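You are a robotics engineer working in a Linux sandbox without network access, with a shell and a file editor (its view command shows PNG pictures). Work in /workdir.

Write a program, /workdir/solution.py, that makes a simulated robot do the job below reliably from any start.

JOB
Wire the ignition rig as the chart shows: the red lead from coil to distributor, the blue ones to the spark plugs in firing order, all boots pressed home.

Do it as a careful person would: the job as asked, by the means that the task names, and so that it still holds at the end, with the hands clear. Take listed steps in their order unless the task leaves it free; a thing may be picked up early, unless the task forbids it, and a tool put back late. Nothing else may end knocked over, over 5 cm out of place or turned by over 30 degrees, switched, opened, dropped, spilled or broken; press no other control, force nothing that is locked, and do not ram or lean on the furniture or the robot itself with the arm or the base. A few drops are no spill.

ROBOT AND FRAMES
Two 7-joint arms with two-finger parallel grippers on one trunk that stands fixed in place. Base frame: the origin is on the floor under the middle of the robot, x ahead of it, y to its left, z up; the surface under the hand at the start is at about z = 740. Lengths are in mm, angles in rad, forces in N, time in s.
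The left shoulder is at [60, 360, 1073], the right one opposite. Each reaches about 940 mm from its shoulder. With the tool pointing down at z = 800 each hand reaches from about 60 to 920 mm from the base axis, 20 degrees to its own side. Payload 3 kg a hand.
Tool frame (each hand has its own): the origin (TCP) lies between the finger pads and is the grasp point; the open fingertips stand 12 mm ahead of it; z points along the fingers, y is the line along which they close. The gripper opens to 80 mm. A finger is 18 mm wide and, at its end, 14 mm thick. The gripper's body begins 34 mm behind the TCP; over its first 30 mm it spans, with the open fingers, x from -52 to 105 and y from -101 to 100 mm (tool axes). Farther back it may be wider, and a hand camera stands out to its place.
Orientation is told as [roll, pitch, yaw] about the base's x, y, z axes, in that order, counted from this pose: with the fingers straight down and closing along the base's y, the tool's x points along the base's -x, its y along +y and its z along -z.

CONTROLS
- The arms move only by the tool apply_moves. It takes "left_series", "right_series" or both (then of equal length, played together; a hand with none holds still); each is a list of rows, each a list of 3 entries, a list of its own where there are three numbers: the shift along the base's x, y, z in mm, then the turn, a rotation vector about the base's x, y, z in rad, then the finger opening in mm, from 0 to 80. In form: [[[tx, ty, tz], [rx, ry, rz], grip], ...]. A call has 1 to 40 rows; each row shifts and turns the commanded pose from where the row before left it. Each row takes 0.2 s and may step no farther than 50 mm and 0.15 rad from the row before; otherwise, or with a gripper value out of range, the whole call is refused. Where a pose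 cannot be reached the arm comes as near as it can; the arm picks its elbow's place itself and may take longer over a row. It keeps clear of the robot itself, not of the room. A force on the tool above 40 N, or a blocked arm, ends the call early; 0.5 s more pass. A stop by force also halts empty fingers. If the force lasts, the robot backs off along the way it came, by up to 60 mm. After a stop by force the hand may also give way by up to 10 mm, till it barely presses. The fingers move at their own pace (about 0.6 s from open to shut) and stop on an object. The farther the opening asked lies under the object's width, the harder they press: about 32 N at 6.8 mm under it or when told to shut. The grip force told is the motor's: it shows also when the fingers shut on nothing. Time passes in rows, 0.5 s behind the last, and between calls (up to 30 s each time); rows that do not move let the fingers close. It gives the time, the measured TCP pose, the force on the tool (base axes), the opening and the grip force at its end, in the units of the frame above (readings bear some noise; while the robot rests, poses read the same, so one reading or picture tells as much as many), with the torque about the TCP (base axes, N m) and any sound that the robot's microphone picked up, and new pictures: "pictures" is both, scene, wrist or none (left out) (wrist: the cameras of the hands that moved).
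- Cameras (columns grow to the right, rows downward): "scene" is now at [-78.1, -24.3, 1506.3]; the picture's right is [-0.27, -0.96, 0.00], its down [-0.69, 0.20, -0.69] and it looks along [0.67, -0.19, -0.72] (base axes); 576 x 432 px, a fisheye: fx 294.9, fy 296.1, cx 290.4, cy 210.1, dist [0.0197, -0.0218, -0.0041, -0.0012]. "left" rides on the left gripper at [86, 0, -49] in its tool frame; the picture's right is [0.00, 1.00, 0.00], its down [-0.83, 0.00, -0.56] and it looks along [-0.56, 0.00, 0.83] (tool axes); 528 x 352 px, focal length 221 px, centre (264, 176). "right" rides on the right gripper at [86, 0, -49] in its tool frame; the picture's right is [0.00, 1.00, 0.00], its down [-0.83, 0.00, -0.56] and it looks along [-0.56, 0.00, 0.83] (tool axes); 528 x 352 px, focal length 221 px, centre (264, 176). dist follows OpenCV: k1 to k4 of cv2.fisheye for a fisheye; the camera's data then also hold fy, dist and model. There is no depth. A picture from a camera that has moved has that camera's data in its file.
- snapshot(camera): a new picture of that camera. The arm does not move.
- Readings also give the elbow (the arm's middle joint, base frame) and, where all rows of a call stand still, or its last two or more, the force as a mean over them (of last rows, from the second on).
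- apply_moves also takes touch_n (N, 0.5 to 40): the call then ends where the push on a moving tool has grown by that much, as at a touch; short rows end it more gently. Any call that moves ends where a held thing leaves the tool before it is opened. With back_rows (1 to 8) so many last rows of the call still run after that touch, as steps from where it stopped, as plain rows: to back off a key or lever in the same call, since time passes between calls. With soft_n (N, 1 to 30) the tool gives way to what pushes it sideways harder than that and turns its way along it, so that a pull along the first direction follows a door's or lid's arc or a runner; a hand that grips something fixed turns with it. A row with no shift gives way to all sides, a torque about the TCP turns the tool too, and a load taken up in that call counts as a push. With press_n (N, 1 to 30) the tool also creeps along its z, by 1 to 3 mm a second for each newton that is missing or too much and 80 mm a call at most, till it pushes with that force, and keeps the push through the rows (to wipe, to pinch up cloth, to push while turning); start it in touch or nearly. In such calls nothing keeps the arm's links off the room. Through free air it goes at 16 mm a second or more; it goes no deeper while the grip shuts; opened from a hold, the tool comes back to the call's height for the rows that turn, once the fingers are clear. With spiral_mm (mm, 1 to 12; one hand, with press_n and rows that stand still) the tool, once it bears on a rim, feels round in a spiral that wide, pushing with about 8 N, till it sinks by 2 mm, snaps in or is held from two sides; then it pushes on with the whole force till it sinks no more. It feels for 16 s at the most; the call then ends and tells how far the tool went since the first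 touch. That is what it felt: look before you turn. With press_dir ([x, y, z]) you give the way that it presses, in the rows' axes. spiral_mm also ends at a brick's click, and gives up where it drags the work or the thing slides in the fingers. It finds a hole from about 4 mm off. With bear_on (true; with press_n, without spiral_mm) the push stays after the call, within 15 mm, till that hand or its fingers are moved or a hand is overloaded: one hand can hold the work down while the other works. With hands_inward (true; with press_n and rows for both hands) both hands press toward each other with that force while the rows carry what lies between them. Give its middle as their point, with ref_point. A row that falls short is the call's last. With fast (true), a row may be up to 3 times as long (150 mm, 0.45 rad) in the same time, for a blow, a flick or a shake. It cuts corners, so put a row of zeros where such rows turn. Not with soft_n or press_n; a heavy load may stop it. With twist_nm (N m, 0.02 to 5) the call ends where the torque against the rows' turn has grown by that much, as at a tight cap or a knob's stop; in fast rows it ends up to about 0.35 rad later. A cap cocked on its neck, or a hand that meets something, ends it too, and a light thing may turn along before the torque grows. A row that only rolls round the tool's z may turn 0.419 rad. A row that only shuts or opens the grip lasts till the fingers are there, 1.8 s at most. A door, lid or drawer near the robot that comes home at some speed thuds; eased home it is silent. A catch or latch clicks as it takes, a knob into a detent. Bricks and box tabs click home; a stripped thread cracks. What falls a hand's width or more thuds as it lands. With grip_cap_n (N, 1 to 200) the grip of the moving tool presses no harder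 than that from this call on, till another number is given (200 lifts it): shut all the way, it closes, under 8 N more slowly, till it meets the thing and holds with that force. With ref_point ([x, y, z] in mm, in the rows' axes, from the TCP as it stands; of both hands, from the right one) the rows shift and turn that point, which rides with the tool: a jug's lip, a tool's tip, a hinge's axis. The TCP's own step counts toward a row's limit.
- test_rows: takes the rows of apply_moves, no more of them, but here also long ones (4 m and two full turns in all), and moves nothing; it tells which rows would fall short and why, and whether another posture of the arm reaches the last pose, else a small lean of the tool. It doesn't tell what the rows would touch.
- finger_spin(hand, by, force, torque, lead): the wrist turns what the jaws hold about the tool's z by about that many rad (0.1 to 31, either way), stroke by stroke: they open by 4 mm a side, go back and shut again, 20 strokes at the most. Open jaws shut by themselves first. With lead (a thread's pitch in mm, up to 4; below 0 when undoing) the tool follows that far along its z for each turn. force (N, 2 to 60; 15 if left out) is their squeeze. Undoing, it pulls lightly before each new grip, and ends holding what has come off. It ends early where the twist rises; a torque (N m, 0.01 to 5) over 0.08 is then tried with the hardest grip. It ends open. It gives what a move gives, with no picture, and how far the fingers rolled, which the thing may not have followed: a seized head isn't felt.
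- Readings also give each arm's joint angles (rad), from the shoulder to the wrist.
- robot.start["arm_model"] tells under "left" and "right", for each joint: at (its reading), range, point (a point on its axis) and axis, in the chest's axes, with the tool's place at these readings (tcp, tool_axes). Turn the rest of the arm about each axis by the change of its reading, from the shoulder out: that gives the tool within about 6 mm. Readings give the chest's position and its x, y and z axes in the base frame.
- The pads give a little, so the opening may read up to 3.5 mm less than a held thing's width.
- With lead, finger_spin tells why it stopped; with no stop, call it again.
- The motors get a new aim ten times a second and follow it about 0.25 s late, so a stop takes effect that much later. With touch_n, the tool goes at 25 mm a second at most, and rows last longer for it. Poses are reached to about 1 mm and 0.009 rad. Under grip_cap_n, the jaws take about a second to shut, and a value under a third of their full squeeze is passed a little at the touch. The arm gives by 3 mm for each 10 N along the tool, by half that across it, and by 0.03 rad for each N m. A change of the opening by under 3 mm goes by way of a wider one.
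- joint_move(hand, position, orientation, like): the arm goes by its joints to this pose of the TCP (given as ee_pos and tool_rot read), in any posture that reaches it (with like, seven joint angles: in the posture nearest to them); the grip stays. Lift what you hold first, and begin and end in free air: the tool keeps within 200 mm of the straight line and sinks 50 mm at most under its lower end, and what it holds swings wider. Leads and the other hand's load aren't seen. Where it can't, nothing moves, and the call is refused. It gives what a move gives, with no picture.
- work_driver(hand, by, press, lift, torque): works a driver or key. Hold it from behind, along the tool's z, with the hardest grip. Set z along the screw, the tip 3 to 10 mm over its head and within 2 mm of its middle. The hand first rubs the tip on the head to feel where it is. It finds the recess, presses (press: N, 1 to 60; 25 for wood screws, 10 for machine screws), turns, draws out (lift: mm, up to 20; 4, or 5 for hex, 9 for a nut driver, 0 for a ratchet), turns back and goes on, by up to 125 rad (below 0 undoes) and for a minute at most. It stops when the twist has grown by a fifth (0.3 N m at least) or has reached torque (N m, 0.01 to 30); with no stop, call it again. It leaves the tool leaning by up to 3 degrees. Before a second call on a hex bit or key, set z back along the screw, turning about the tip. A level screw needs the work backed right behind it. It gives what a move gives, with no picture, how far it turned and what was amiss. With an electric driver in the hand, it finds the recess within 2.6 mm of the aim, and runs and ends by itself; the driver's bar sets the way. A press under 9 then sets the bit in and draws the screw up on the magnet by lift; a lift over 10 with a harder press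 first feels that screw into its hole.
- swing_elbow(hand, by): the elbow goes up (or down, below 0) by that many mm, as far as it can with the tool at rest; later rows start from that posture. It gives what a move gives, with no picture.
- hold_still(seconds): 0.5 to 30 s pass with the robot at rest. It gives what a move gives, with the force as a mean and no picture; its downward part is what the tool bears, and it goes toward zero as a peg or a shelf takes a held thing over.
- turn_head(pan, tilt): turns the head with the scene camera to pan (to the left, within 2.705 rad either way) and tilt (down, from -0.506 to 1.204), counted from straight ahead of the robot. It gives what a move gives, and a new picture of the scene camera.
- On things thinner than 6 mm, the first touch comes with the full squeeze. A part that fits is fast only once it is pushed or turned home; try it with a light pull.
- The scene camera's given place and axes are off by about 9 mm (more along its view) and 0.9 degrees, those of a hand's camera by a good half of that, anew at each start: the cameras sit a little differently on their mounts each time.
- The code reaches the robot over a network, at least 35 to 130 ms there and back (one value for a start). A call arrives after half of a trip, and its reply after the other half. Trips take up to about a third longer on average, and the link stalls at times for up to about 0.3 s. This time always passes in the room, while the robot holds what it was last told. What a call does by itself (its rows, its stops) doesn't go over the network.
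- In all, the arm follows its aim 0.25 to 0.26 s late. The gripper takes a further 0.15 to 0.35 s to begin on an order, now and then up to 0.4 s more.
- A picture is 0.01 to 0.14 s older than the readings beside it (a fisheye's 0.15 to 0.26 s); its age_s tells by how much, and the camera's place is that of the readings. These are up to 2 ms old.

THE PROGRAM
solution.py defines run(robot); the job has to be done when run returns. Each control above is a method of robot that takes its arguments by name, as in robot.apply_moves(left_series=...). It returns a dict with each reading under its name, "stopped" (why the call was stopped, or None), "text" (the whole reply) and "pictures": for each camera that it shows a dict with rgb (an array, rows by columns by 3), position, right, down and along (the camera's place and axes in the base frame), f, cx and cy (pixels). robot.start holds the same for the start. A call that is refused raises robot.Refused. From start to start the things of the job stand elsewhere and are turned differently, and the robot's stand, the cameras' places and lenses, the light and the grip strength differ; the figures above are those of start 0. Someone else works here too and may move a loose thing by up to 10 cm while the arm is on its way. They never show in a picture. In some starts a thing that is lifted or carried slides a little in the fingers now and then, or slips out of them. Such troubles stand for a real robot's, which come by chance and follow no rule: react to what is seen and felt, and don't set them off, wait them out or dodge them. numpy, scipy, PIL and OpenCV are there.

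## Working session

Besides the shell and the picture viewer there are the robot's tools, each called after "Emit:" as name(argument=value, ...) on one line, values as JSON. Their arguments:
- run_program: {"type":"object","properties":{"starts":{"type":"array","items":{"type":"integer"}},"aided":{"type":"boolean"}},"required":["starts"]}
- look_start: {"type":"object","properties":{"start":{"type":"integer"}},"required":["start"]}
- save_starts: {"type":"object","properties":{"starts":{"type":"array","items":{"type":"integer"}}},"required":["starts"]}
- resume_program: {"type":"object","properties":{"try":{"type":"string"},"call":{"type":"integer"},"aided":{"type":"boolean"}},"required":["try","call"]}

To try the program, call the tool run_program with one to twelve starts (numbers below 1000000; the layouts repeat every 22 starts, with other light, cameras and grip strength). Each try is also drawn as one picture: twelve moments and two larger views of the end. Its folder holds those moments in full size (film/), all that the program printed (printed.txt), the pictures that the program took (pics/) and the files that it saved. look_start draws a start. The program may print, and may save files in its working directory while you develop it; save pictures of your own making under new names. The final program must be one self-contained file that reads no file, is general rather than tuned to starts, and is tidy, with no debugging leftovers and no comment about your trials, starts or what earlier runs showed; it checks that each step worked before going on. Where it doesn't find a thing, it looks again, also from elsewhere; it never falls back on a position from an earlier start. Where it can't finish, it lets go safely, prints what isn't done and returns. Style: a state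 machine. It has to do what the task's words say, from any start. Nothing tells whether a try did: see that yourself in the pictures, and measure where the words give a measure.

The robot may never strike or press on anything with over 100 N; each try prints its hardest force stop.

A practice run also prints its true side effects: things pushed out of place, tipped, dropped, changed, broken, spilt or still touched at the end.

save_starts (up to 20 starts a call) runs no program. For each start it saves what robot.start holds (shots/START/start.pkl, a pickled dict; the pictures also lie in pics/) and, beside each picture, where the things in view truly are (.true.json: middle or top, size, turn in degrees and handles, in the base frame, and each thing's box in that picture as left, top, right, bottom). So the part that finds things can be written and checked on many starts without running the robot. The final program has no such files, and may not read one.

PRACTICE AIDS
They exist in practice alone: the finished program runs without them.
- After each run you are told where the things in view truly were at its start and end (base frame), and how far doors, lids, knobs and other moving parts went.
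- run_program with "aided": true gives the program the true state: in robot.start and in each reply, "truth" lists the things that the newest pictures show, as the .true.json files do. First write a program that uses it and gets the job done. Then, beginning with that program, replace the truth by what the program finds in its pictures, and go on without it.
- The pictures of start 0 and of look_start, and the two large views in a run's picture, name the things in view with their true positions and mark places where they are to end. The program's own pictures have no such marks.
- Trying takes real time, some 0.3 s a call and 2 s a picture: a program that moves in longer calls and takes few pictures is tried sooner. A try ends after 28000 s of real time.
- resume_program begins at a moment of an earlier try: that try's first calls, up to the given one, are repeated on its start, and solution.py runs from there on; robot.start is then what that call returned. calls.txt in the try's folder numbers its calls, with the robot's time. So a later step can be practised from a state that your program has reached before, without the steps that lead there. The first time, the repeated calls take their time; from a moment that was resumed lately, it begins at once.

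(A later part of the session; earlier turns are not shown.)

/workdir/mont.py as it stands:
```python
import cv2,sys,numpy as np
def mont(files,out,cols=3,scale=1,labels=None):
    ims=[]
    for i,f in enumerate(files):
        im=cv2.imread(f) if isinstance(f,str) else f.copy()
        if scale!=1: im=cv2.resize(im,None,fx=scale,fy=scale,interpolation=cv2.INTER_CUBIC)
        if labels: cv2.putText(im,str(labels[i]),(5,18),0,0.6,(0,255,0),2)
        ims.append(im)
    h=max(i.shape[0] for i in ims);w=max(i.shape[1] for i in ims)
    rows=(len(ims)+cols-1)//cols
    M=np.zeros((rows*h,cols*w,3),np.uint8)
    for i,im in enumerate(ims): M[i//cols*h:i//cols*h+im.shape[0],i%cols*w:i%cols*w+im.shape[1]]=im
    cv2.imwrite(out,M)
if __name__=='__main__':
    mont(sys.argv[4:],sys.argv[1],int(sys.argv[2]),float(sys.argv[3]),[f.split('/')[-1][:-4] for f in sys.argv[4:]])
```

Emit:
run_program(starts=[2], aided=true)

```text
start 2: the program crashed; ended at 0 s after 0 calls; force stops 0; side effects: none; picture: runs/010_start2/film.png
truly, at the start (base frame, mm): blue ignition lead middle [332.0, 336.0, 744.0]; black tower boot middle [419.0, 231.0, 749.0], turned -127.0 degrees; orange plug boot middle [453.0, 288.0, 748.0], turned -127.0 degrees; blue ignition lead middle [391.0, 133.0, 744.0]; black tower boot middle [524.0, 101.0, 749.0], turned -90.0 degrees; orange plug boot middle [517.0, 167.0, 748.0], turned -90.0 degrees; blue ignition lead middle [327.0, 11.0, 744.0]; black tower boot middle [459.0, -22.0, 749.0], turned -90.0 degrees; orange plug boot middle [453.0, 44.0, 748.0], turned -90.0 degrees; blue ignition lead middle [386.0, -114.0, 744.0]; black tower boot middle [518.0, -149.0, 749.0], turned -91.0 degrees; orange plug boot middle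 [513.0, -83.0, 748.0], turned -91.0 degrees; red ignition lead middle [446.0, -316.0, 744.0]; black tower boot middle [580.0, -308.0, 749.0], turned -72.0 degrees; black tower boot middle [560.0, -245.0, 749.0], turned -72.0 degrees; wiring chart middle [800.0, 78.0, 873.0], turned -87.0 degrees
truly, at the end (base frame, mm): blue ignition lead middle [332.0, 336.0, 744.0]; black tower boot middle [419.0, 231.0, 749.0], turned -127.0 degrees; orange plug boot middle [453.0, 288.0, 748.0], turned -127.0 degrees; blue ignition lead middle [391.0, 133.0, 744.0]; black tower boot middle [524.0, 101.0, 749.0], turned -90.0 degrees; orange plug boot middle [517.0, 167.0, 748.0], turned -90.0 degrees; blue ignition lead middle [327.0, 11.0, 744.0]; black tower boot middle [459.0, -22.0, 749.0], turned -90.0 degrees; orange plug boot middle [453.0, 44.0, 748.0], turned -90.0 degrees; blue ignition lead middle [386.0, -114.0, 744.0]; black tower boot middle [518.0, -149.0, 749.0], turned -91.0 degrees; orange plug boot middle [513.0, -83.0, 748.0], turned -91.0 degrees; red ignition lead middle [446.0, -316.0, 744.0]; black tower boot middle [580.0, -308.0, 749.0], turned -72.0 degrees; black tower boot middle [560.0, -245.0, 749.0], turned -72.0 degrees; wiring chart middle [800.0, 78.0, 873.0], turned -87.0 degrees
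Traceback (most recent call last):
  File "solution.py", line 264, in run
    for a in A.values(): park(a)
                         ~~~~^^^
  File "solution.py", line 263, in park
    def park(a): a.jump(Pose(np.array([430,a.side*450,1080]),grip_axes(level(a.side*1.2),UP,.3)))
                 ~~~~~~^^^^^^^^^^^^^^^^^^^^^^^^^^^^^^^^^^^^^^^^^^^^^^^^^^^^^^^^^^^^^^^^^^^^^^^^^^
  File "solution.py", line 219, in jump
    Q=s.kin.postures(pose); q=Q[(s.kin.strain(Q)+.1*((Q-s.q)**2).sum(1)).argmin()]; s.transit(q)
                                                                                    ~~~~~~~~~^^^
  File "solution.py", line 230, in transit
    k=cost.argmin(); print('transit',k,'low',low[k].min().round(),floor.round(),'box',P[k].min(0).round(),P[k].max(0).round())
                                                                  ^^^^^^^^^^^
AttributeError: 'int' object has no attribute 'round'
```

```bash
cd /workdir && sed -i 's/floor.round()/round(floor)/' dev_arm.py && cat src/10* src/20* dev_arm.py dev_run.py > solution.py
```

```text
(no output)
```

Emit:
run_program(starts=[2], aided=true)

```text
start 2: the program ran to its end; ended at 468 s after 408 calls; force stops 33, the hardest at 61 N; side effects: ig lead0 b is still touched; ig lead0 is still touched; picture: runs/011_start2/film.png
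truly, at the start (base frame, mm): blue ignition lead middle [332.0, 336.0, 744.0]; black tower boot middle [419.0, 231.0, 749.0], turned -127.0 degrees; orange plug boot middle [453.0, 288.0, 748.0], turned -127.0 degrees; blue ignition lead middle [391.0, 133.0, 744.0]; black tower boot middle [524.0, 101.0, 749.0], turned -90.0 degrees; orange plug boot middle [517.0, 167.0, 748.0], turned -90.0 degrees; blue ignition lead middle [327.0, 11.0, 744.0]; black tower boot middle [459.0, -22.0, 749.0], turned -90.0 degrees; orange plug boot middle [453.0, 44.0, 748.0], turned -90.0 degrees; blue ignition lead middle [386.0, -114.0, 744.0]; black tower boot middle [518.0, -149.0, 749.0], turned -91.0 degrees; orange plug boot middle [513.0, -83.0, 748.0], turned -91.0 degrees; red ignition lead middle [446.0, -316.0, 744.0]; black tower boot middle [580.0, -308.0, 749.0], turned -72.0 degrees; black tower boot middle [560.0, -245.0, 749.0], turned -72.0 degrees; wiring chart middle [800.0, 78.0, 873.0], turned -87.0 degrees
truly, at the end (base frame, mm): blue ignition lead middle [432.0, 195.0, 770.0]; black tower boot middle [565.0, 196.0, 749.0], turned -78.0 degrees; orange plug boot middle [557.0, 215.0, 787.0], turned -91.0 degrees; blue ignition lead middle [429.0, 137.0, 756.0]; black tower boot middle [555.0, 92.0, 749.0], turned -93.0 degrees; orange plug boot middle [559.0, 169.0, 784.0], turned -89.0 degrees; blue ignition lead middle [427.0, 99.0, 768.0]; black tower boot middle [473.0, 199.0, 765.0], turned 19.0 degrees; orange plug boot middle [555.0, 123.0, 784.0], turned -90.0 degrees; blue ignition lead middle [693.0, -62.0, 916.0]; black tower boot middle [629.0, -82.0, 860.0], turned 176.0 degrees; orange plug boot middle [572.0, -62.0, 845.0], turned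 123.0 degrees; red ignition lead middle [629.0, 3.0, 803.0]; black tower boot middle [608.0, -59.0, 861.0], turned 178.0 degrees; black tower boot middle [518.0, -96.0, 752.0], turned 144.0 degrees; wiring chart middle [800.0, 78.0, 873.0], turned -87.0 degrees
4.2 [ 0.5  0.5 -0.   2.4  0.7 -0.2 -2.4] stopped in row 9 (left hand): the force on the tool passed its limit at 41 N (the readings 
453 l rows [552.2 204.4 770.4] F [-9.4  2.2  7.7] w 4.1 [ 0.5  0.5 -0.   2.4  0.7 -0.2 -2.4]  
454 l rows [552.3 204.4 770.2] F [-11.8   4.9  13.3] w 4.1 [ 0.5  0.5 -0.   2.4  0.7 -0.2 -2.4]  
456 l rows [552.4 204.4 770.1] F [-13.4   4.9  18.3] w 4.1 [ 0.5  0.5 -0.   2.4  0.7 -0.2 -2.4]  
456 l rows [552.4 204.7 769.7] F [-14.3   6.5  24.2] w 4.1 [ 0.5  0.6 -0.   2.4  0.7 -0.2 -2.4]  
   truth black tower boot [562.0, 199.0, 750.0] -71.0 97
458 l rows [552.3 204.7 769.6] F [-13.6   5.   16.1] w 4.1 [ 0.5  0.5 -0.   2.4  0.7 -0.2 -2.4]  
461 l rows [553.3 206.7 769.9] F [-0.7  4.5 -0.4] w 24.7 [ 0.4  0.5  0.1  2.4  0.6 -0.2 -2.4]  
462 l go e [ -1.1  -1.4 -11.9] [541.8 206.8 786.1] F [ -0.1   2.5 -11.8] w 25.5 [ 0.4  0.5  0.   2.5  0.6 -0.2 -2.4]  
463 l go e [ 28.9 -20.7  -7.2] [537.2 207.5 790.8] F [  8.6  -2.4 -12.9] w 24.1 [ 0.3  0.5  0.1  2.5  0.6 -0.3 -2.4] stopped in row 2 (left hand): the force on the tool passed its limit at 44 N (the readings 
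464 l jm dq 0.75 e 104.1 [539.4 207.1 791.4] F [  1.6   4.5 -18.6] w 25.4 [ 0.3  0.5  0.1  2.5  0.5 -0.2 -2.4] stopped (left hand): the force on the tool passed its limit at 52 N (the readings are from 
466 l jm dq 0.80 e 279.2 [539.3 206.2 790.8] F [  1.8   4.5 -20. ] w 25.7 [ 0.2  0.5  0.2  2.5  0.5 -0.2 -2.4] stopped (left hand): the force on the tool passed its limit at 58 N (the readings are from 
transit 12 low 779.0 769 box [430. 207. 790.] [ 540.  450. 1080.]
467 l jm dq 0.58 e 165.8 [538.6 209.  793.3] F [ -2.1  -1.1 -15.9] w 24.5 [ 0.2  0.4  0.2  2.5  0.5 -0.2 -2.4] stopped (left hand): the force on the tool passed its limit at 45 N (the readings are from 
468 l jm dq 1.11 e 390.7 [538.9 208.7 792.6] F [ -3.3  -2.  -18.7] w 25.2 [ 0.2  0.4  0.2  2.5  0.5 -0.2 -2.4] stopped (left hand): the force on the tool passed its limit at 44 N (the readings are from 
   truth black tower boot [565.0, 196.0, 749.0] -78.0 90
['stopped', 'text', 'time_s', 'left_ee_pos', 'left_tool_rot', 'left_force', 'left_wrist_torque', 'left_width', 'left_grip_force', 'left_joint angles', 'left_elbow', 'right_ee_pos', 'right_tool_rot', 'right_force', 'right_wrist_torque', 'right_width', 'right_grip_force', 'right_joint angles', 'right_elbow', 'chest position', 'chest axes', 'head pan, tilt', 'hardest press of base, trunk or arm so far', 'stops so far', 'stopped (left hand)', 'truth', 'pictures']
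```

View /workdir/runs/011_start2/film.png

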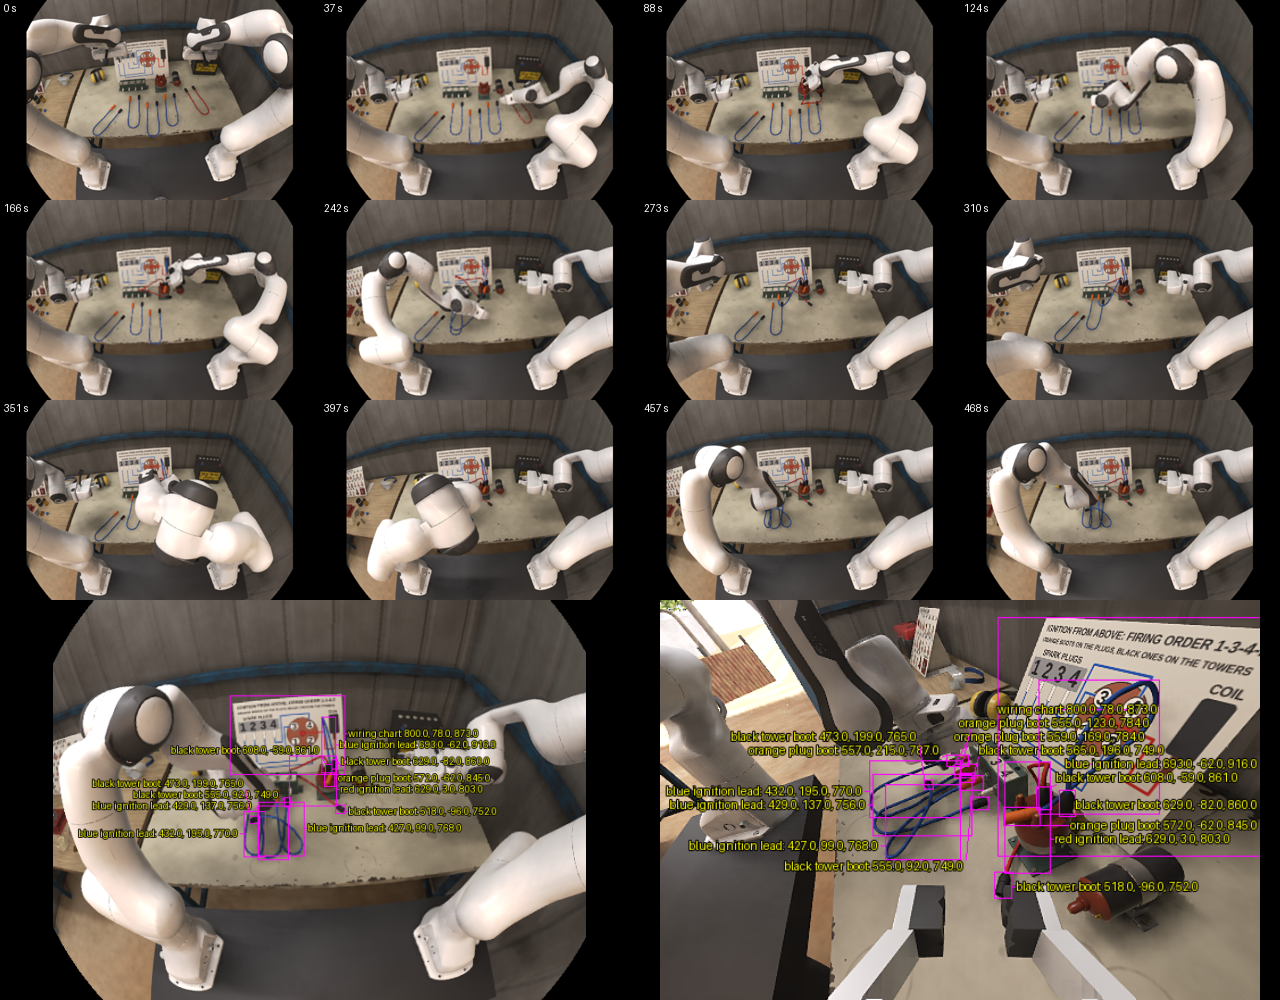

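```bash
cd /workdir; grep -v ' jm dq 0.0' runs/011_start2/printed.txt | sed -E 's/ w ([0-9.]+) \[[^]]*\]/ w \1/; s/  +/ /g; s/\(the readings.*//; s/the force on the tool passed its limit//' | head -120
```

```text
transit 0 low 1044.0 1030 box [ 430. 222. 1056.] [ 559. 450. 1083.]
transit 0 low 1009.0 999 box [ 430. -450. 1021.] [ 539. -281. 1080.]
===== K
 truth black tower boot [560.0, -245.0, 749.0] -72.0 90
transit 15 low 969.0 959 box [ 404. 318. 1024.] [ 449. 450. 1080.]
20 r rows [ 429.8 -450.4 1080.6] F [-0.8 0.1 0. ] w 30.2 
transit 329 low 1046.0 1030 box [ 430. -450. 1055.] [ 671. -246. 1235.]
27 r jm dq 0.26 e 26.9 [ 579.3 -254.3 1042.7] F [-1.2 2.6 0.5] w 30.2 stopped (right hand): the arm was blocked (forearm on something outside); the commanded po 
30 r jm dq 0.25 e 69.9 [ 579. -253. 965.9] F [ 0.3 0.4 -0.7] w 30.2 stopped (right hand): the arm was blocked; the commanded pose is now the measured one 
37 r go e [ 2. -2.1 8.9] [ 559.1 -248. 769.4] F [ 0.5 -0.3 -0.3] w 30.2 stopped in row 10 (right hand): the arm was blocked; the commanded pose is now the measure 
39 r go e [0.2 0.5 0.8] [ 557.3 -245.4 757.3] F [-0.1 -0.4 0.5] w 30.2 
41 r rows [ 557.3 -245.4 757.3] F [0.1 0. 0.4] w 18.2 
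42 r go e [-0.9 0.5 -1.6] [ 556.2 -245.4 804.9] F [ 0.5 -0.6 -0.5] w 18.2 
44 r go e [-0.1 -0.2 0.2] [ 534.1 -179.8 793.2] F [-0.5 -0.9 0.7] w 18.2 
45 r go e [0.4 0.7 0.3] [ 540.6 -178.9 793.3] F [1. 0.3 0. ] w 18.2 
46 r go e [ 0.3 -0.7 0.3] [ 545.5 -180.3 793.3] F [-0.3 0. -1. ] w 18.2 
 truth black tower boot [548.0, -180.0, 785.0] -90.0 90
slid [-0.9 -0.3 0.3]
49 r rows [ 560.1 -179.8 793. ] F [-9.2 -2.7 1.8] w 18.2 
50 r rows [ 563.6 -179.7 793.2] F [-9.6 -5.5 5.1] w 18.2 snap
 truth black tower boot [566.0, -180.0, 785.0] -90.0 90
51 r rows [ 563.7 -179.8 793.1] F [ 2.3 0.2 -0.2] w 18.2 
53 r rows [ 562.5 -179.5 792.9] F [ 0.3 -0.1 1. ] w 24.2 
54 r go e [ 0. 1. -0.7] [ 542.8 -178.4 814.8] F [1.1 0.3 0.4] w 24.2 
55 r go e [-0.5 -2.4 -0.3] [ 542.3 -181.8 855.2] F [ 0.5 -1.1 -1.4] w 24.2 
transit 3 low 1061.0 1030 box [ 430. -450. 1070.] [ 545. -182. 1084.]
 truth black tower boot [566.0, -180.0, 785.0] -90.0 90
===== C
 truth black tower boot [566.0, -301.0, 749.0] -100.0 90
transit 0 low 968.0 958 box [ 449. 319. 1034.] [ 449. 319. 1034.]
65 r rows [ 429.8 -450. 1080. ] F [-0.3 0.5 0. ] w 30.3 
transit 3 low 1046.0 1030 box [ 430. -450. 1055.] [ 563. -300. 1080.]
73 r jm dq 0.10 e 0.4 [ 563.2 -300.5 766.1] F [-0.8 0.3 0.8] w 30.3 
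74 r go e [ 0.2 -0.2 0. ] [ 563.2 -300.7 760.5] F [ 1.1 -0.1 -0.4] w 30.3 
75 r go e [-1.1 -0. -0.3] [ 561.9 -300.5 756.2] F [ 0.3 -0.4 0.3] w 30.3 
77 r rows [ 561.8 -300.5 756.2] F [-0.2 -0.2 -0.1] w 18.2 
78 r go e [ 2. 1. -0.4] [ 565. -299.5 806.1] F [ 0.1 -0.7 -0.2] w 18.2 
86 r go e [ 0.6 -0.5 0.1] [607.9 -67. 893.7] F [-0.5 -0.3 0. ] w 18.2 
87 r go e [ 0.4 0.5 -0.1] [607.7 -66. 887.5] F [ 1. -1.8 -0.2] w 18.2 
88 r go e [-1.3 0.1 -0.5] [606. -66.4 882.1] F [ 1.1 -1.1 0. ] w 18.2 
 truth black tower boot [606.0, -60.0, 878.0] 179.0 1
slid [ 1.6 -0. -0.1]
91 r rows [607.2 -66.7 869. ] F [ 1.5 0. 10. ] w 18.2 
92 r rows [607. -66.5 865.3] F [ 1.2 -0.8 8.2] w 18.2 snap
 truth black tower boot [607.0, -60.0, 861.0] 179.0 1
93 r rows [607. -66.5 865.3] F [ 3.8 -0.5 -2.4] w 18.2 
95 r rows [607. -66.4 865.3] F [0. 0.3 0.1] w 24.3 
96 r go e [ 0.3 -0.8 1.6] [607.3 -89.8 886.6] F [-1.1 0.1 0.2] w 24.3 
97 r go e [-0.2 1.9 -0.3] [ 606.8 -127.1 884.7] F [ 0.7 -0.5 -0.2] w 24.3 
transit 0 low 1022.0 1012 box [ 430. -450. 1053.] [ 607. -127. 1080.]
 truth black tower boot [607.0, -60.0, 861.0] 179.0 1
===== P4
 truth orange plug boot [513.0, -83.0, 748.0] -91.0 90
transit 0 low 968.0 958 box [ 448. 319. 1034.] [ 449. 319. 1034.]
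108 r rows [ 429.9 -449.5 1079.5] F [-0.1 0.1 0.9] w 30.2 
transit 0 low 1046.0 1030 box [ 430. -450. 1055.] [ 536. -83. 1084.]
114 r jm dq 0.11 e 4.3 [513.2 -81.8 770.6] F [ 0.8 1.6 11.6] w 29.7 
116 r go e [0.4 3.4 6. ] [513.4 -79.6 766.5] F [-0.2 6.8 27.4] w 29.6 
117 r go e [0.9 3.3 9.7] [513.9 -79.7 766.2] F [ 0.2 -0.3 6.1] w 31.1 stopped in row 6 (right hand):  at 42 N (the reading 
118 r rows [513.6 -76.7 771.9] F [-1.5 0.9 10. ] w 0.1 stopped in row 1 (right hand):  at 40 N (the reading 
120 r go e [ 0.3 -1.1 -2.7] [513.3 -84.1 803.8] F [ 1.4 0. -0.6] w 0.1 
123 r go e [ 10.4 -26.1 -1.9] [528.4 51.5 791.6] F [ 3.2 -20.7 1.4] w 0.1 stopped in row 2 (right hand):  at 49 N (the reading 
124 r go e [ 9.1 -17.9 -3. ] [533.1 59.7 790.5] F [ 1.2 -18.7 2.4] w 0.1 stopped in row 1 (right hand):  at 42 N (the reading 
125 r go e [ 3.8 -8. -0.9] [532.8 69.6 792.6] F [ 4. -32.4 2.8] w 0.1 
 truth orange plug boot [513.0, -82.0, 748.0] -91.0 90
slid [-38.8 151.4 15.2]
129 r rows [545.7 85.7 795.2] F [-20.4 -9.9 6.1] w 0.1 pop
 truth orange plug boot [513.0, -82.0, 748.0] -91.0 90
130 r rows [545.6 85.6 795.3] F [-10.2 -2.9 2.7] w 0.1 
132 r rows [546.2 84.6 796. ] F [ 2.1 -2.4 1.8] w 23.4 
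133 r go e [ 5. 0.2 -1.5] [531.6 84.6 817.2] F [ 0.5 -2.5 0.5] w 23.4 
134 r go e [-0.8 0.5 -1.6] [525.8 84.9 857.1] F [-0.6 -0.5 0.2] w 24.0 
transit 24 low 1058.0 1030 box [ 430. -450. 1068.] [ 541. 85. 1082.]
 truth orange plug boot [513.0, -82.0, 748.0] -91.0 90
===== T4
 truth black tower boot [518.0, -149.0, 749.0] -91.0 90
transit 0 low 969.0 959 box [ 448. 319. 1034.] [ 449. 319. 1035.]
143 r rows [ 429.9 -450.5 1079.8] F [ 0.3 -0.3 -0.5] w 30.0 
transit 0 low 1046.0 1030 box [ 430. -450. 1055.] [ 528. -149. 1085.]
153 r jm dq 0.11 e 0.8 [ 514.7 -148.8 767.2] F [-0.3 0.7 -0.5] w 30.0 
154 r go e [ 0.4 0.4 -0.7] [ 515.4 -148.5 759.8] F [-0.5 0.1 -0.1] w 30.0 
155 r go e [-0.6 -0.9 0. ] [ 514.4 -149.8 756.5] F [-0.5 -0.3 -0.2] w 30.0 
156 r rows [ 515.1 -149.6 756.6] F [-0.3 -0.5 0.9] w 18.2 
157 r go e [-0.8 -0.3 1.7] [ 514.2 -149.2 808.2] F [ 1. 0.1 -0.9] w 18.2 
166 r go e [ 0.2 -0.1 0.6] [629.5 -89.2 894.2] F [-0.5 -0.8 -0.1] w 18.2 
166 r go e [-0.7 0.9 0.8] [628.6 -88.2 888.4] F [-0.4 0.4 0.2] w 18.2 
167 r go e [ 0.3 -0.5 -1.2] [629.6 -89.6 881.4] F [ 0.3 -0.5 -0.5] w 18.2 
 truth black tower boot [630.0, -82.0, 879.0] 176.0 2
slid [-0.5 0.3 -0.3]
170 r rows [628.7 -89.3 867.4] F [-4. -2.3 10.4] w 18.2 
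171 r rows [628.5 -89.3 863.4] F [-3. -1.7 8.6] w 18.2 snap
 truth black tower boot [629.0, -82.0, 860.0] 176.0 1
173 r rows [628.5 -89.3 863.4] F [-2.4 -0.4 -1.9] w 18.2 
174 r rows [629.7 -89.3 864.1] F [-0.5 -0.7 0.5] w 24.3 
175 r go e [ 0.7 -0.6 1.3] [ 628.4 -112.3 885.2] F [ 0.4 -0.1 0.3] w 24.3 
176 r go e [-1.1 0.4 -0.1] [ 623.1 -151.2 883.8] F [0.2 0.3 0.4] w 24.3 
transit 0 low 1022.0 1012 box [ 430. -450. 1058.] [ 623. -151. 1080.]
 truth black tower boot [629.0, -82.0, 860.0] 176.0 1
===== P3
 truth orange plug boot [453.0, 44.0, 748.0] -90.0 90
transit 15 low 972.0 962 box [ 429. -450. 1028.] [ 453. -248. 1079.]
193 l rows [ 448.4 319.4 1034.5] F [ 1.2 -0.6 0.1] w 29.6 
transit 45 low 969.0 959 box [ 428. 44. 1004.] [ 495. 319. 1061.]
204 l jm dq 0.11 e 0.1 [452.9 44. 766.5] F [-0.1 -0.8 0.4] w 29.6 
205 l go e [ 0.6 0. -0.1] [453.6 44. 760.4] F [ 1.5 0.6 -0.2] w 29.6 
206 l go e [0.8 0.1 0.5] [453.8 44.1 757. ] F [ 0.2 0.5 -0.1] w 29.6 
207 l rows [453.7 44.1 757. ] F [-0.9 0.5 0.3] w 16.1 
209 l go e [-2.7 0.6 1.1] [450.3 44.6 807.6] F [ 0. -0.1 -0.6] w 16.1 
211 l go e [-0.6 0. -0.6] [517.4 123.6 792.9] F [-0.3 0.2 -0.3] w 16.1 
212 l go e [-0.9 0.1 -0.1] [523.1 123.7 793.4] F [0. 0.2 0.2] w 16.1 
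213 l go e [0.9 0.2 0.1] [529.9 123.8 793.6] F [0.2 0.4 0.8] w 16.1 
 truth orange plug boot [529.0, 124.0, 785.0] -90.0 90
slid [-0.7 -0.2 -0.5]
217 l rows [555.9 123.4 794.1] F [-10.5 1. -0.7] w 16.1 
218 l rows [559.8 123.3 794. ] F [-9. 0.9 0.9] w 16.1 snap
 truth orange plug boot [559.0, 123.0, 785.0] -90.0 89
219 l rows [559.8 123.3 793.9] F [ 1.7 -0.3 -0.6] w 16.1 
221 l rows [558.7 123.4 794. ] F [-0.8 0.1 1.1] w 24.4 
222 l go e [-0.2 1.1 -0.2] [538.8 124.5 816.4] F [ 0.5 -0.4 -0.4] w 24.4 
223 l go e [-0.3 -1.9 0.6] [538.7 121.5 857.2] F [-0.2 0.2 -0.4] w 24.4 
```

```bash
cd /workdir && grep -v ' jm dq 0.0' runs/011_start2/printed.txt | sed -E 's/  +/ /g; s/\(the readings.*//; s/the force on the tool passed its limit//' | sed -n '8,12p;121,150p'; grep -n -A25 '===== P2' runs/011_start2/printed.txt | grep -v ' jm dq 0.0' | cut -c1-150 | head -30; ls runs/011_start2/pics/*.png | xargs -n1 basename | tr '\n' ' '; sed -n 14,24p runs/011_start2/printed.txt | cut -c1-140
```

```text
27 r jm dq 0.26 e 26.9 [ 579.3 -254.3 1042.7] F [-1.2 2.6 0.5] w 30.2 [-1.6 0.9 1.8 2.5 -1.7 0.8 -2.1] stopped (right hand): the arm was blocked (forearm on something outside); the commanded po 
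30 r jm dq 0.25 e 69.9 [ 579. -253. 965.9] F [ 0.3 0.4 -0.7] w 30.2 [-1.4 0.9 1.6 2.5 -2. 0.6 -1.9] stopped (right hand): the arm was blocked; the commanded pose is now the measured one 
37 r go e [ 2. -2.1 8.9] [ 559.1 -248. 769.4] F [ 0.5 -0.3 -0.3] w 30.2 [-1. 1. 1. 2.3 -2.7 0.5 -1.3] stopped in row 10 (right hand): the arm was blocked; the commanded pose is now the measure 
39 r go e [0.2 0.5 0.8] [ 557.3 -245.4 757.3] F [-0.1 -0.4 0.5] w 30.2 [-1. 1. 0.9 2.3 -2.7 0.5 -1.3] 
41 r rows [ 557.3 -245.4 757.3] F [0.1 0. 0.4] w 18.2 [-1. 1. 0.9 2.3 -2.7 0.5 -1.3] 
transit 0 low 1060.0 1030 box [ 430. 122. 1070.] [ 546. 450. 1088.]
 truth orange plug boot [559.0, 123.0, 785.0] -90.0 90
===== T3
 truth black tower boot [476.0, -32.0, 749.0] -134.0 90
transit 0 low 972.0 962 box [ 453. -248. 1028.] [ 453. -248. 1029.]
232 l rows [ 430.4 450. 1080.5] F [0.1 0.1 0.2] w 30.0 [-0.1 -0.6 -0. 2.7 -0.3 0.9 -1.9] 
transit 143 low 1046.0 1030 box [ 430. -34. 1055.] [ 642. 450. 1171.]
234 l jm dq 0.10 e 0.7 [ 638.6 79.6 1139.7] F [-0.1 -1. 0.7] w 30.0 [-0.4 -0. 0.8 2.1 -1. 0.4 -2. ] 
241 l jm dq 0.10 e 0.5 [473.7 -30.3 766.8] F [-0.3 0.8 0.5] w 30.0 [-0.2 0.9 0.8 2.1 -2.6 0.5 -1.2] 
242 l go e [ 0.4 0.8 -0.3] [474.2 -29.1 760.2] F [ 0.1 0.7 -0.2] w 30.0 [-0.2 0.9 0.8 2.1 -2.6 0.4 -1.2] 
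243 l go e [ 0.3 -0.4 0.2] [474.1 -30.3 756.7] F [-0.6 0.1 -0.4] w 30.0 [-0.2 0.9 0.8 2.1 -2.6 0.5 -1.2] 
244 l rows [474.1 -30.3 756.7] F [ 0.2 0.5 -0.8] w 18.1 [-0.2 0.9 0.8 2.1 -2.6 0.5 -1.2] 
246 l go e [-0.7 -0.1 -1.8] [473.1 -30. 804.7] F [-0.3 0.3 -1.1] w 18.1 [-0.2 0.8 0.9 2.2 -2.5 0.4 -1.2] 
253 l go e [0.9 1.2 1.1] [630.2 -27.7 894.7] F [0.9 2.8 4.1] w 18.1 [-0.4 1. 1.1 2. 0. 0.2 -1.3] 
254 l go e [0.4 0.1 0.2] [629.7 -28.8 887.8] F [1.5 2.5 5.1] w 18.4 [-0.4 1. 1. 2. 0. 0.2 -1.3] 
255 l go e [ 0.5 -1.3 0.6] [629.8 -30.2 883.2] F [2.4 2.5 6.4] w 18.4 [-0.4 1. 1. 2. 0. 0.2 -1.3] 
 truth black tower boot [630.0, -38.0, 881.0] 1.0 0
slid [-0.8 -0.5 -0.3]
258 l rows [628.8 -29.6 867.9] F [-1.3 1.7 10.8] w 18.2 [-0.4 1. 1. 2. -0. 0.2 -1.3] 
259 l rows [628.9 -29.5 866.3] F [-3.7 3.5 15.2] w 18.2 [-0.4 1. 1. 2. -0. 0.2 -1.3] 
260 l rows [628.9 -29.4 863. ] F [-0.9 2.5 14.1] w 18.2 [-0.4 1. 1. 2. -0. 0.2 -1.3] snap
 truth black tower boot [629.0, -37.0, 861.0] 1.0 0
261 l rows [628.9 -29.4 863. ] F [ 1.3 -0.8 5.1] w 18.2 [-0.4 1. 1. 2. -0. 0.2 -1.3] 
262 l rows [628.9 -29. 864.3] F [-0.6 2. 3.9] w 24.2 [-0.4 1. 1. 2. -0. 0.2 -1.3] 
264 l go e [-0.2 -0.8 -3.3] [626.6 -7.2 880.6] F [-0.3 0.3 0.8] w 24.3 [-0.5 1. 1.1 2. -0. 0.2 -1.3] 
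265 l go e [ 1. -0.5 1. ] [624.3 32.9 884.9] F [-0.5 0.6 0.2] w 24.3 [-0.6 1. 1.1 2.1 -0. 0.2 -1.4] 
transit 0 low 1022.0 1012 box [ 430. 33. 1065.] [ 624. 450. 1080.]
 truth black tower boot [629.0, -37.0, 861.0] 1.0 3
===== P2
 truth orange plug boot [517.0, 167.0, 748.0] -90.0 90
229:===== P2
230-   truth orange plug boot [517.0, 167.0, 748.0] -90.0 90
231-transit 0 low 972.0 962 box [ 453. -249. 1028.] [ 453. -248. 1028.]
234-276 l rows [ 430.1  450.  1079.9] F [ 0.1 -0.6  1.2] w 30.3 [-0.2 -0.6  0.1  2.7 -0.3  0.9 -1.9]  
235-transit 0 low 1046.0 1030 box [ 430.  167. 1055.] [ 529.  450. 1081.]
240-284 l jm dq 0.11 e 0.5 [517.4 166.9 766.8] F [0.1 0.4 1.4] w 30.3 [ 0.2  0.5  0.2  2.4 -2.5  0.5 -0.4]  
241-285 l go e [-0.4  0.2  0.1] [516.6 167.2 760.6] F [1.8 0.2 2. ] w 30.3 [ 0.2  0.5  0.2  2.4 -2.5  0.5 -0.4]  
242-287 l go e [ 0.1  0.1 -0.7] [517.1 167.1 755.8] F [ 1.4 -0.6  1.1] w 30.3 [ 0.2  0.5  0.2  2.3 -2.5  0.5 -0.4]  
243-288 l rows [517.1 167.  756.2] F [ 0.9 -0.3  2.3] w 16.4 [ 0.2  0.5  0.2  2.3 -2.5  0.5 -0.4]  
244-289 l go e [-1.9  0.1  0.1] [515.1 167.1 806.6] F [ 0.8 -0.4 -0.4] w 16.4 [ 0.2  0.4  0.2  2.4 -2.4  0.4 -0.5]  
246-291 l go e [-0.9 -0.7 -1.1] [517.1 169.1 792.4] F [-0.1 -0.2  0.8] w 16.4 [ 0.1  0.4  0.3  2.4 -2.4  0.5 -0.5]  
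247-292 l go e [0.4 0.6 0.3] [524.4 170.4 793.8] F [-0.1  0.9 -0.6] w 16.4 [ 0.1  0.4  0.3  2.4 -2.4  0.5 -0.5]  
248-293 l go e [0.  0.1 0. ] [529.  169.9 793.5] F [-0.3  0.2 -0.4] w 16.4 [ 0.1  0.4  0.2  2.4 -2.4  0.4 -0.5]  
249-   truth orange plug boot [529.0, 170.0, 786.0] -90.0 90
250-slid [ 0.7 -0.1 -0.7]
251-297 l rows [555.5 169.6 792.9] F [-11.5   0.9  -0.4] w 16.4 [ 0.1  0.5  0.2  2.3 -2.4  0.4 -0.6]  
252-298 l rows [559.3 169.2 793.1] F [-9.6  0.3 -0.6] w 16.4 [ 0.1  0.5  0.2  2.3 -2.4  0.4 -0.6]  snap
253-   truth orange plug boot [559.0, 169.0, 785.0] -90.0 90
254-299 l rows [559.3 169.2 793. ] F [ 1.3 -0.8 -3.4] w 16.4 [ 0.1  0.5  0.2  2.3 -2.4  0.4 -0.6]  
000_left.png 000_right.png 000_scene.png 009_scene.png 010_scene.png 023_right.png 029_right.png 030_left.png 037_right.png 038_left.png 039_scene.png 042_scene.png 047_right.png 053_left.png 055_scene.png 056_scene.png 065_right.png 071_right.png 072_left.png 083_right.png 084_left.png 085_scene.png 088_scene.png 094_right.png 100_left.png 101_scene.png 102_scene.png 110_right.png 116_right.png 117_left.png 124_right.png 125_left.png 126_scene.png 128_scene.png 133_right.png 138_left.png 139_scene.png 140_scene.png 149_right.png 154_right.png 155_left.png 166_right.png 167_left.png 168_scene.png 171_scene.png 176_right.png 182_left.png 183_scene.png 184_scene.png 196_left.png 202_left.png 203_right.png 209_left.png 210_right.png 211_scene.png 214_scene.png 219_left.png 223_right.png 224_scene.png 225_scene.png 233_left.png 239_left.png 240_right.png 248_left.png 250_right.png 251_scene.png 255_scene.png 260_left.png 265_right.png 266_scene.png 267_scene.png 275_left.png 280_left.png 281_right.png 288_left.png 289_right.png 290_scene.png 293_scene.png 298_left.png 303_right.png 304_scene.png 305_scene.png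 315_right.png 321_right.png 322_left.png 332_right.png 333_left.png 334_scene.png 339_scene.png 344_right.png 349_left.png 350_scene.png 351_scene.png 362_left.png 368_left.png 369_right.png 376_left.png 377_right.png 378_scene.png 381_scene.png 386_left.png 393_right.png 394_scene.png 395_scene.png 404_left.png 409_left.png 410_right.png 421_left.png 422_right.png 423_scene.png 429_scene.png 434_left.png 439_right.png 440_scene.png 18 l jm dq 0.01 e 0.7 [ 449.2  319.6 1034. ] F [ 1.2  0.8 -0.3] w 80.0 [-0.1 -0.2 -0.3  2.7  1.4  1.6  0.9]  
20 r rows [ 429.8 -450.4 1080.6] F [-0.8  0.1  0. ] w 30.2 [ 0.  -0.6 -0.1  2.7 -0.4  1.  -1.8]  
transit 329 low 1046.0 1030 box [ 430. -450. 1055.] [ 671. -246. 1235.]
22 r jm dq 0.04 e 0.6 [ 598.5 -323.7 1231.4] F [-0.3 -0.6  0.7] w 30.2 [-0.7 -0.3  1.   2.2 -1.4  1.3 -1.7]  
24 r jm dq 0.03 e 0.5 [ 671.  -266.6 1152.3] F [ 0.3  0.4 -0.9] w 30.2 [-1.2  0.3  1.7  2.2 -1.8  1.2 -1.8]  
27 r jm dq 0.26 e 26.9 [ 579.3 -254.3 1042.7] F [-1.2  2.6  0.5] w 30.2 [-1.6  0.9  1.8  2.5 -1.7  0.8 -2.1] stopped (right hand): the arm w
30 r jm dq 0.25 e 69.9 [ 579.  -253.   965.9] F [ 0.3  0.4 -0.7] w 30.2 [-1.4  0.9  1.6  2.5 -2.   0.6 -1.9] stopped (right hand): the arm w
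32 r jm dq 0.04 e 18.4 [ 563.8 -247.4  823.6] F [-0.5 -0.7 -0.2] w 30.2 [-1.1  0.9  1.1  2.4 -2.5  0.5 -1.5] stopped (right hand): the arm w
34 r jm dq 0.08 e 30.3 [ 562.7 -249.7  796. ] F [ 0.1 -0.4  0.6] w 30.2 [-1.1  1.   1.   2.4 -2.6  0.5 -1.4] stopped (right hand): the arm w
37 r go e [ 2.  -2.1  8.9] [ 559.1 -248.   769.4] F [ 0.5 -0.3 -0.3] w 30.2 [-1.   1.   1.   2.3 -2.7  0.5 -1.3] stopped in row 10 (right ha
39 r go e [0.2 0.5 0.8] [ 557.3 -245.4  757.3] F [-0.1 -0.4  0.5] w 30.2 [-1.   1.   0.9  2.3 -2.7  0.5 -1.3]  
```

```bash
cd /workdir && P=runs/011_start2/pics; python3 mont.py v/m1.png 3 1 $P/{029_right,037_right,047_right,083_right,094_right,100_left,110_right,166_right,209_left,219_left,248_left,265_right}.png; python3 mont.py v/m2.png 2 1.3 $P/{101_scene,266_scene,250_right,393_right}.png
```

```text
(no output)
```

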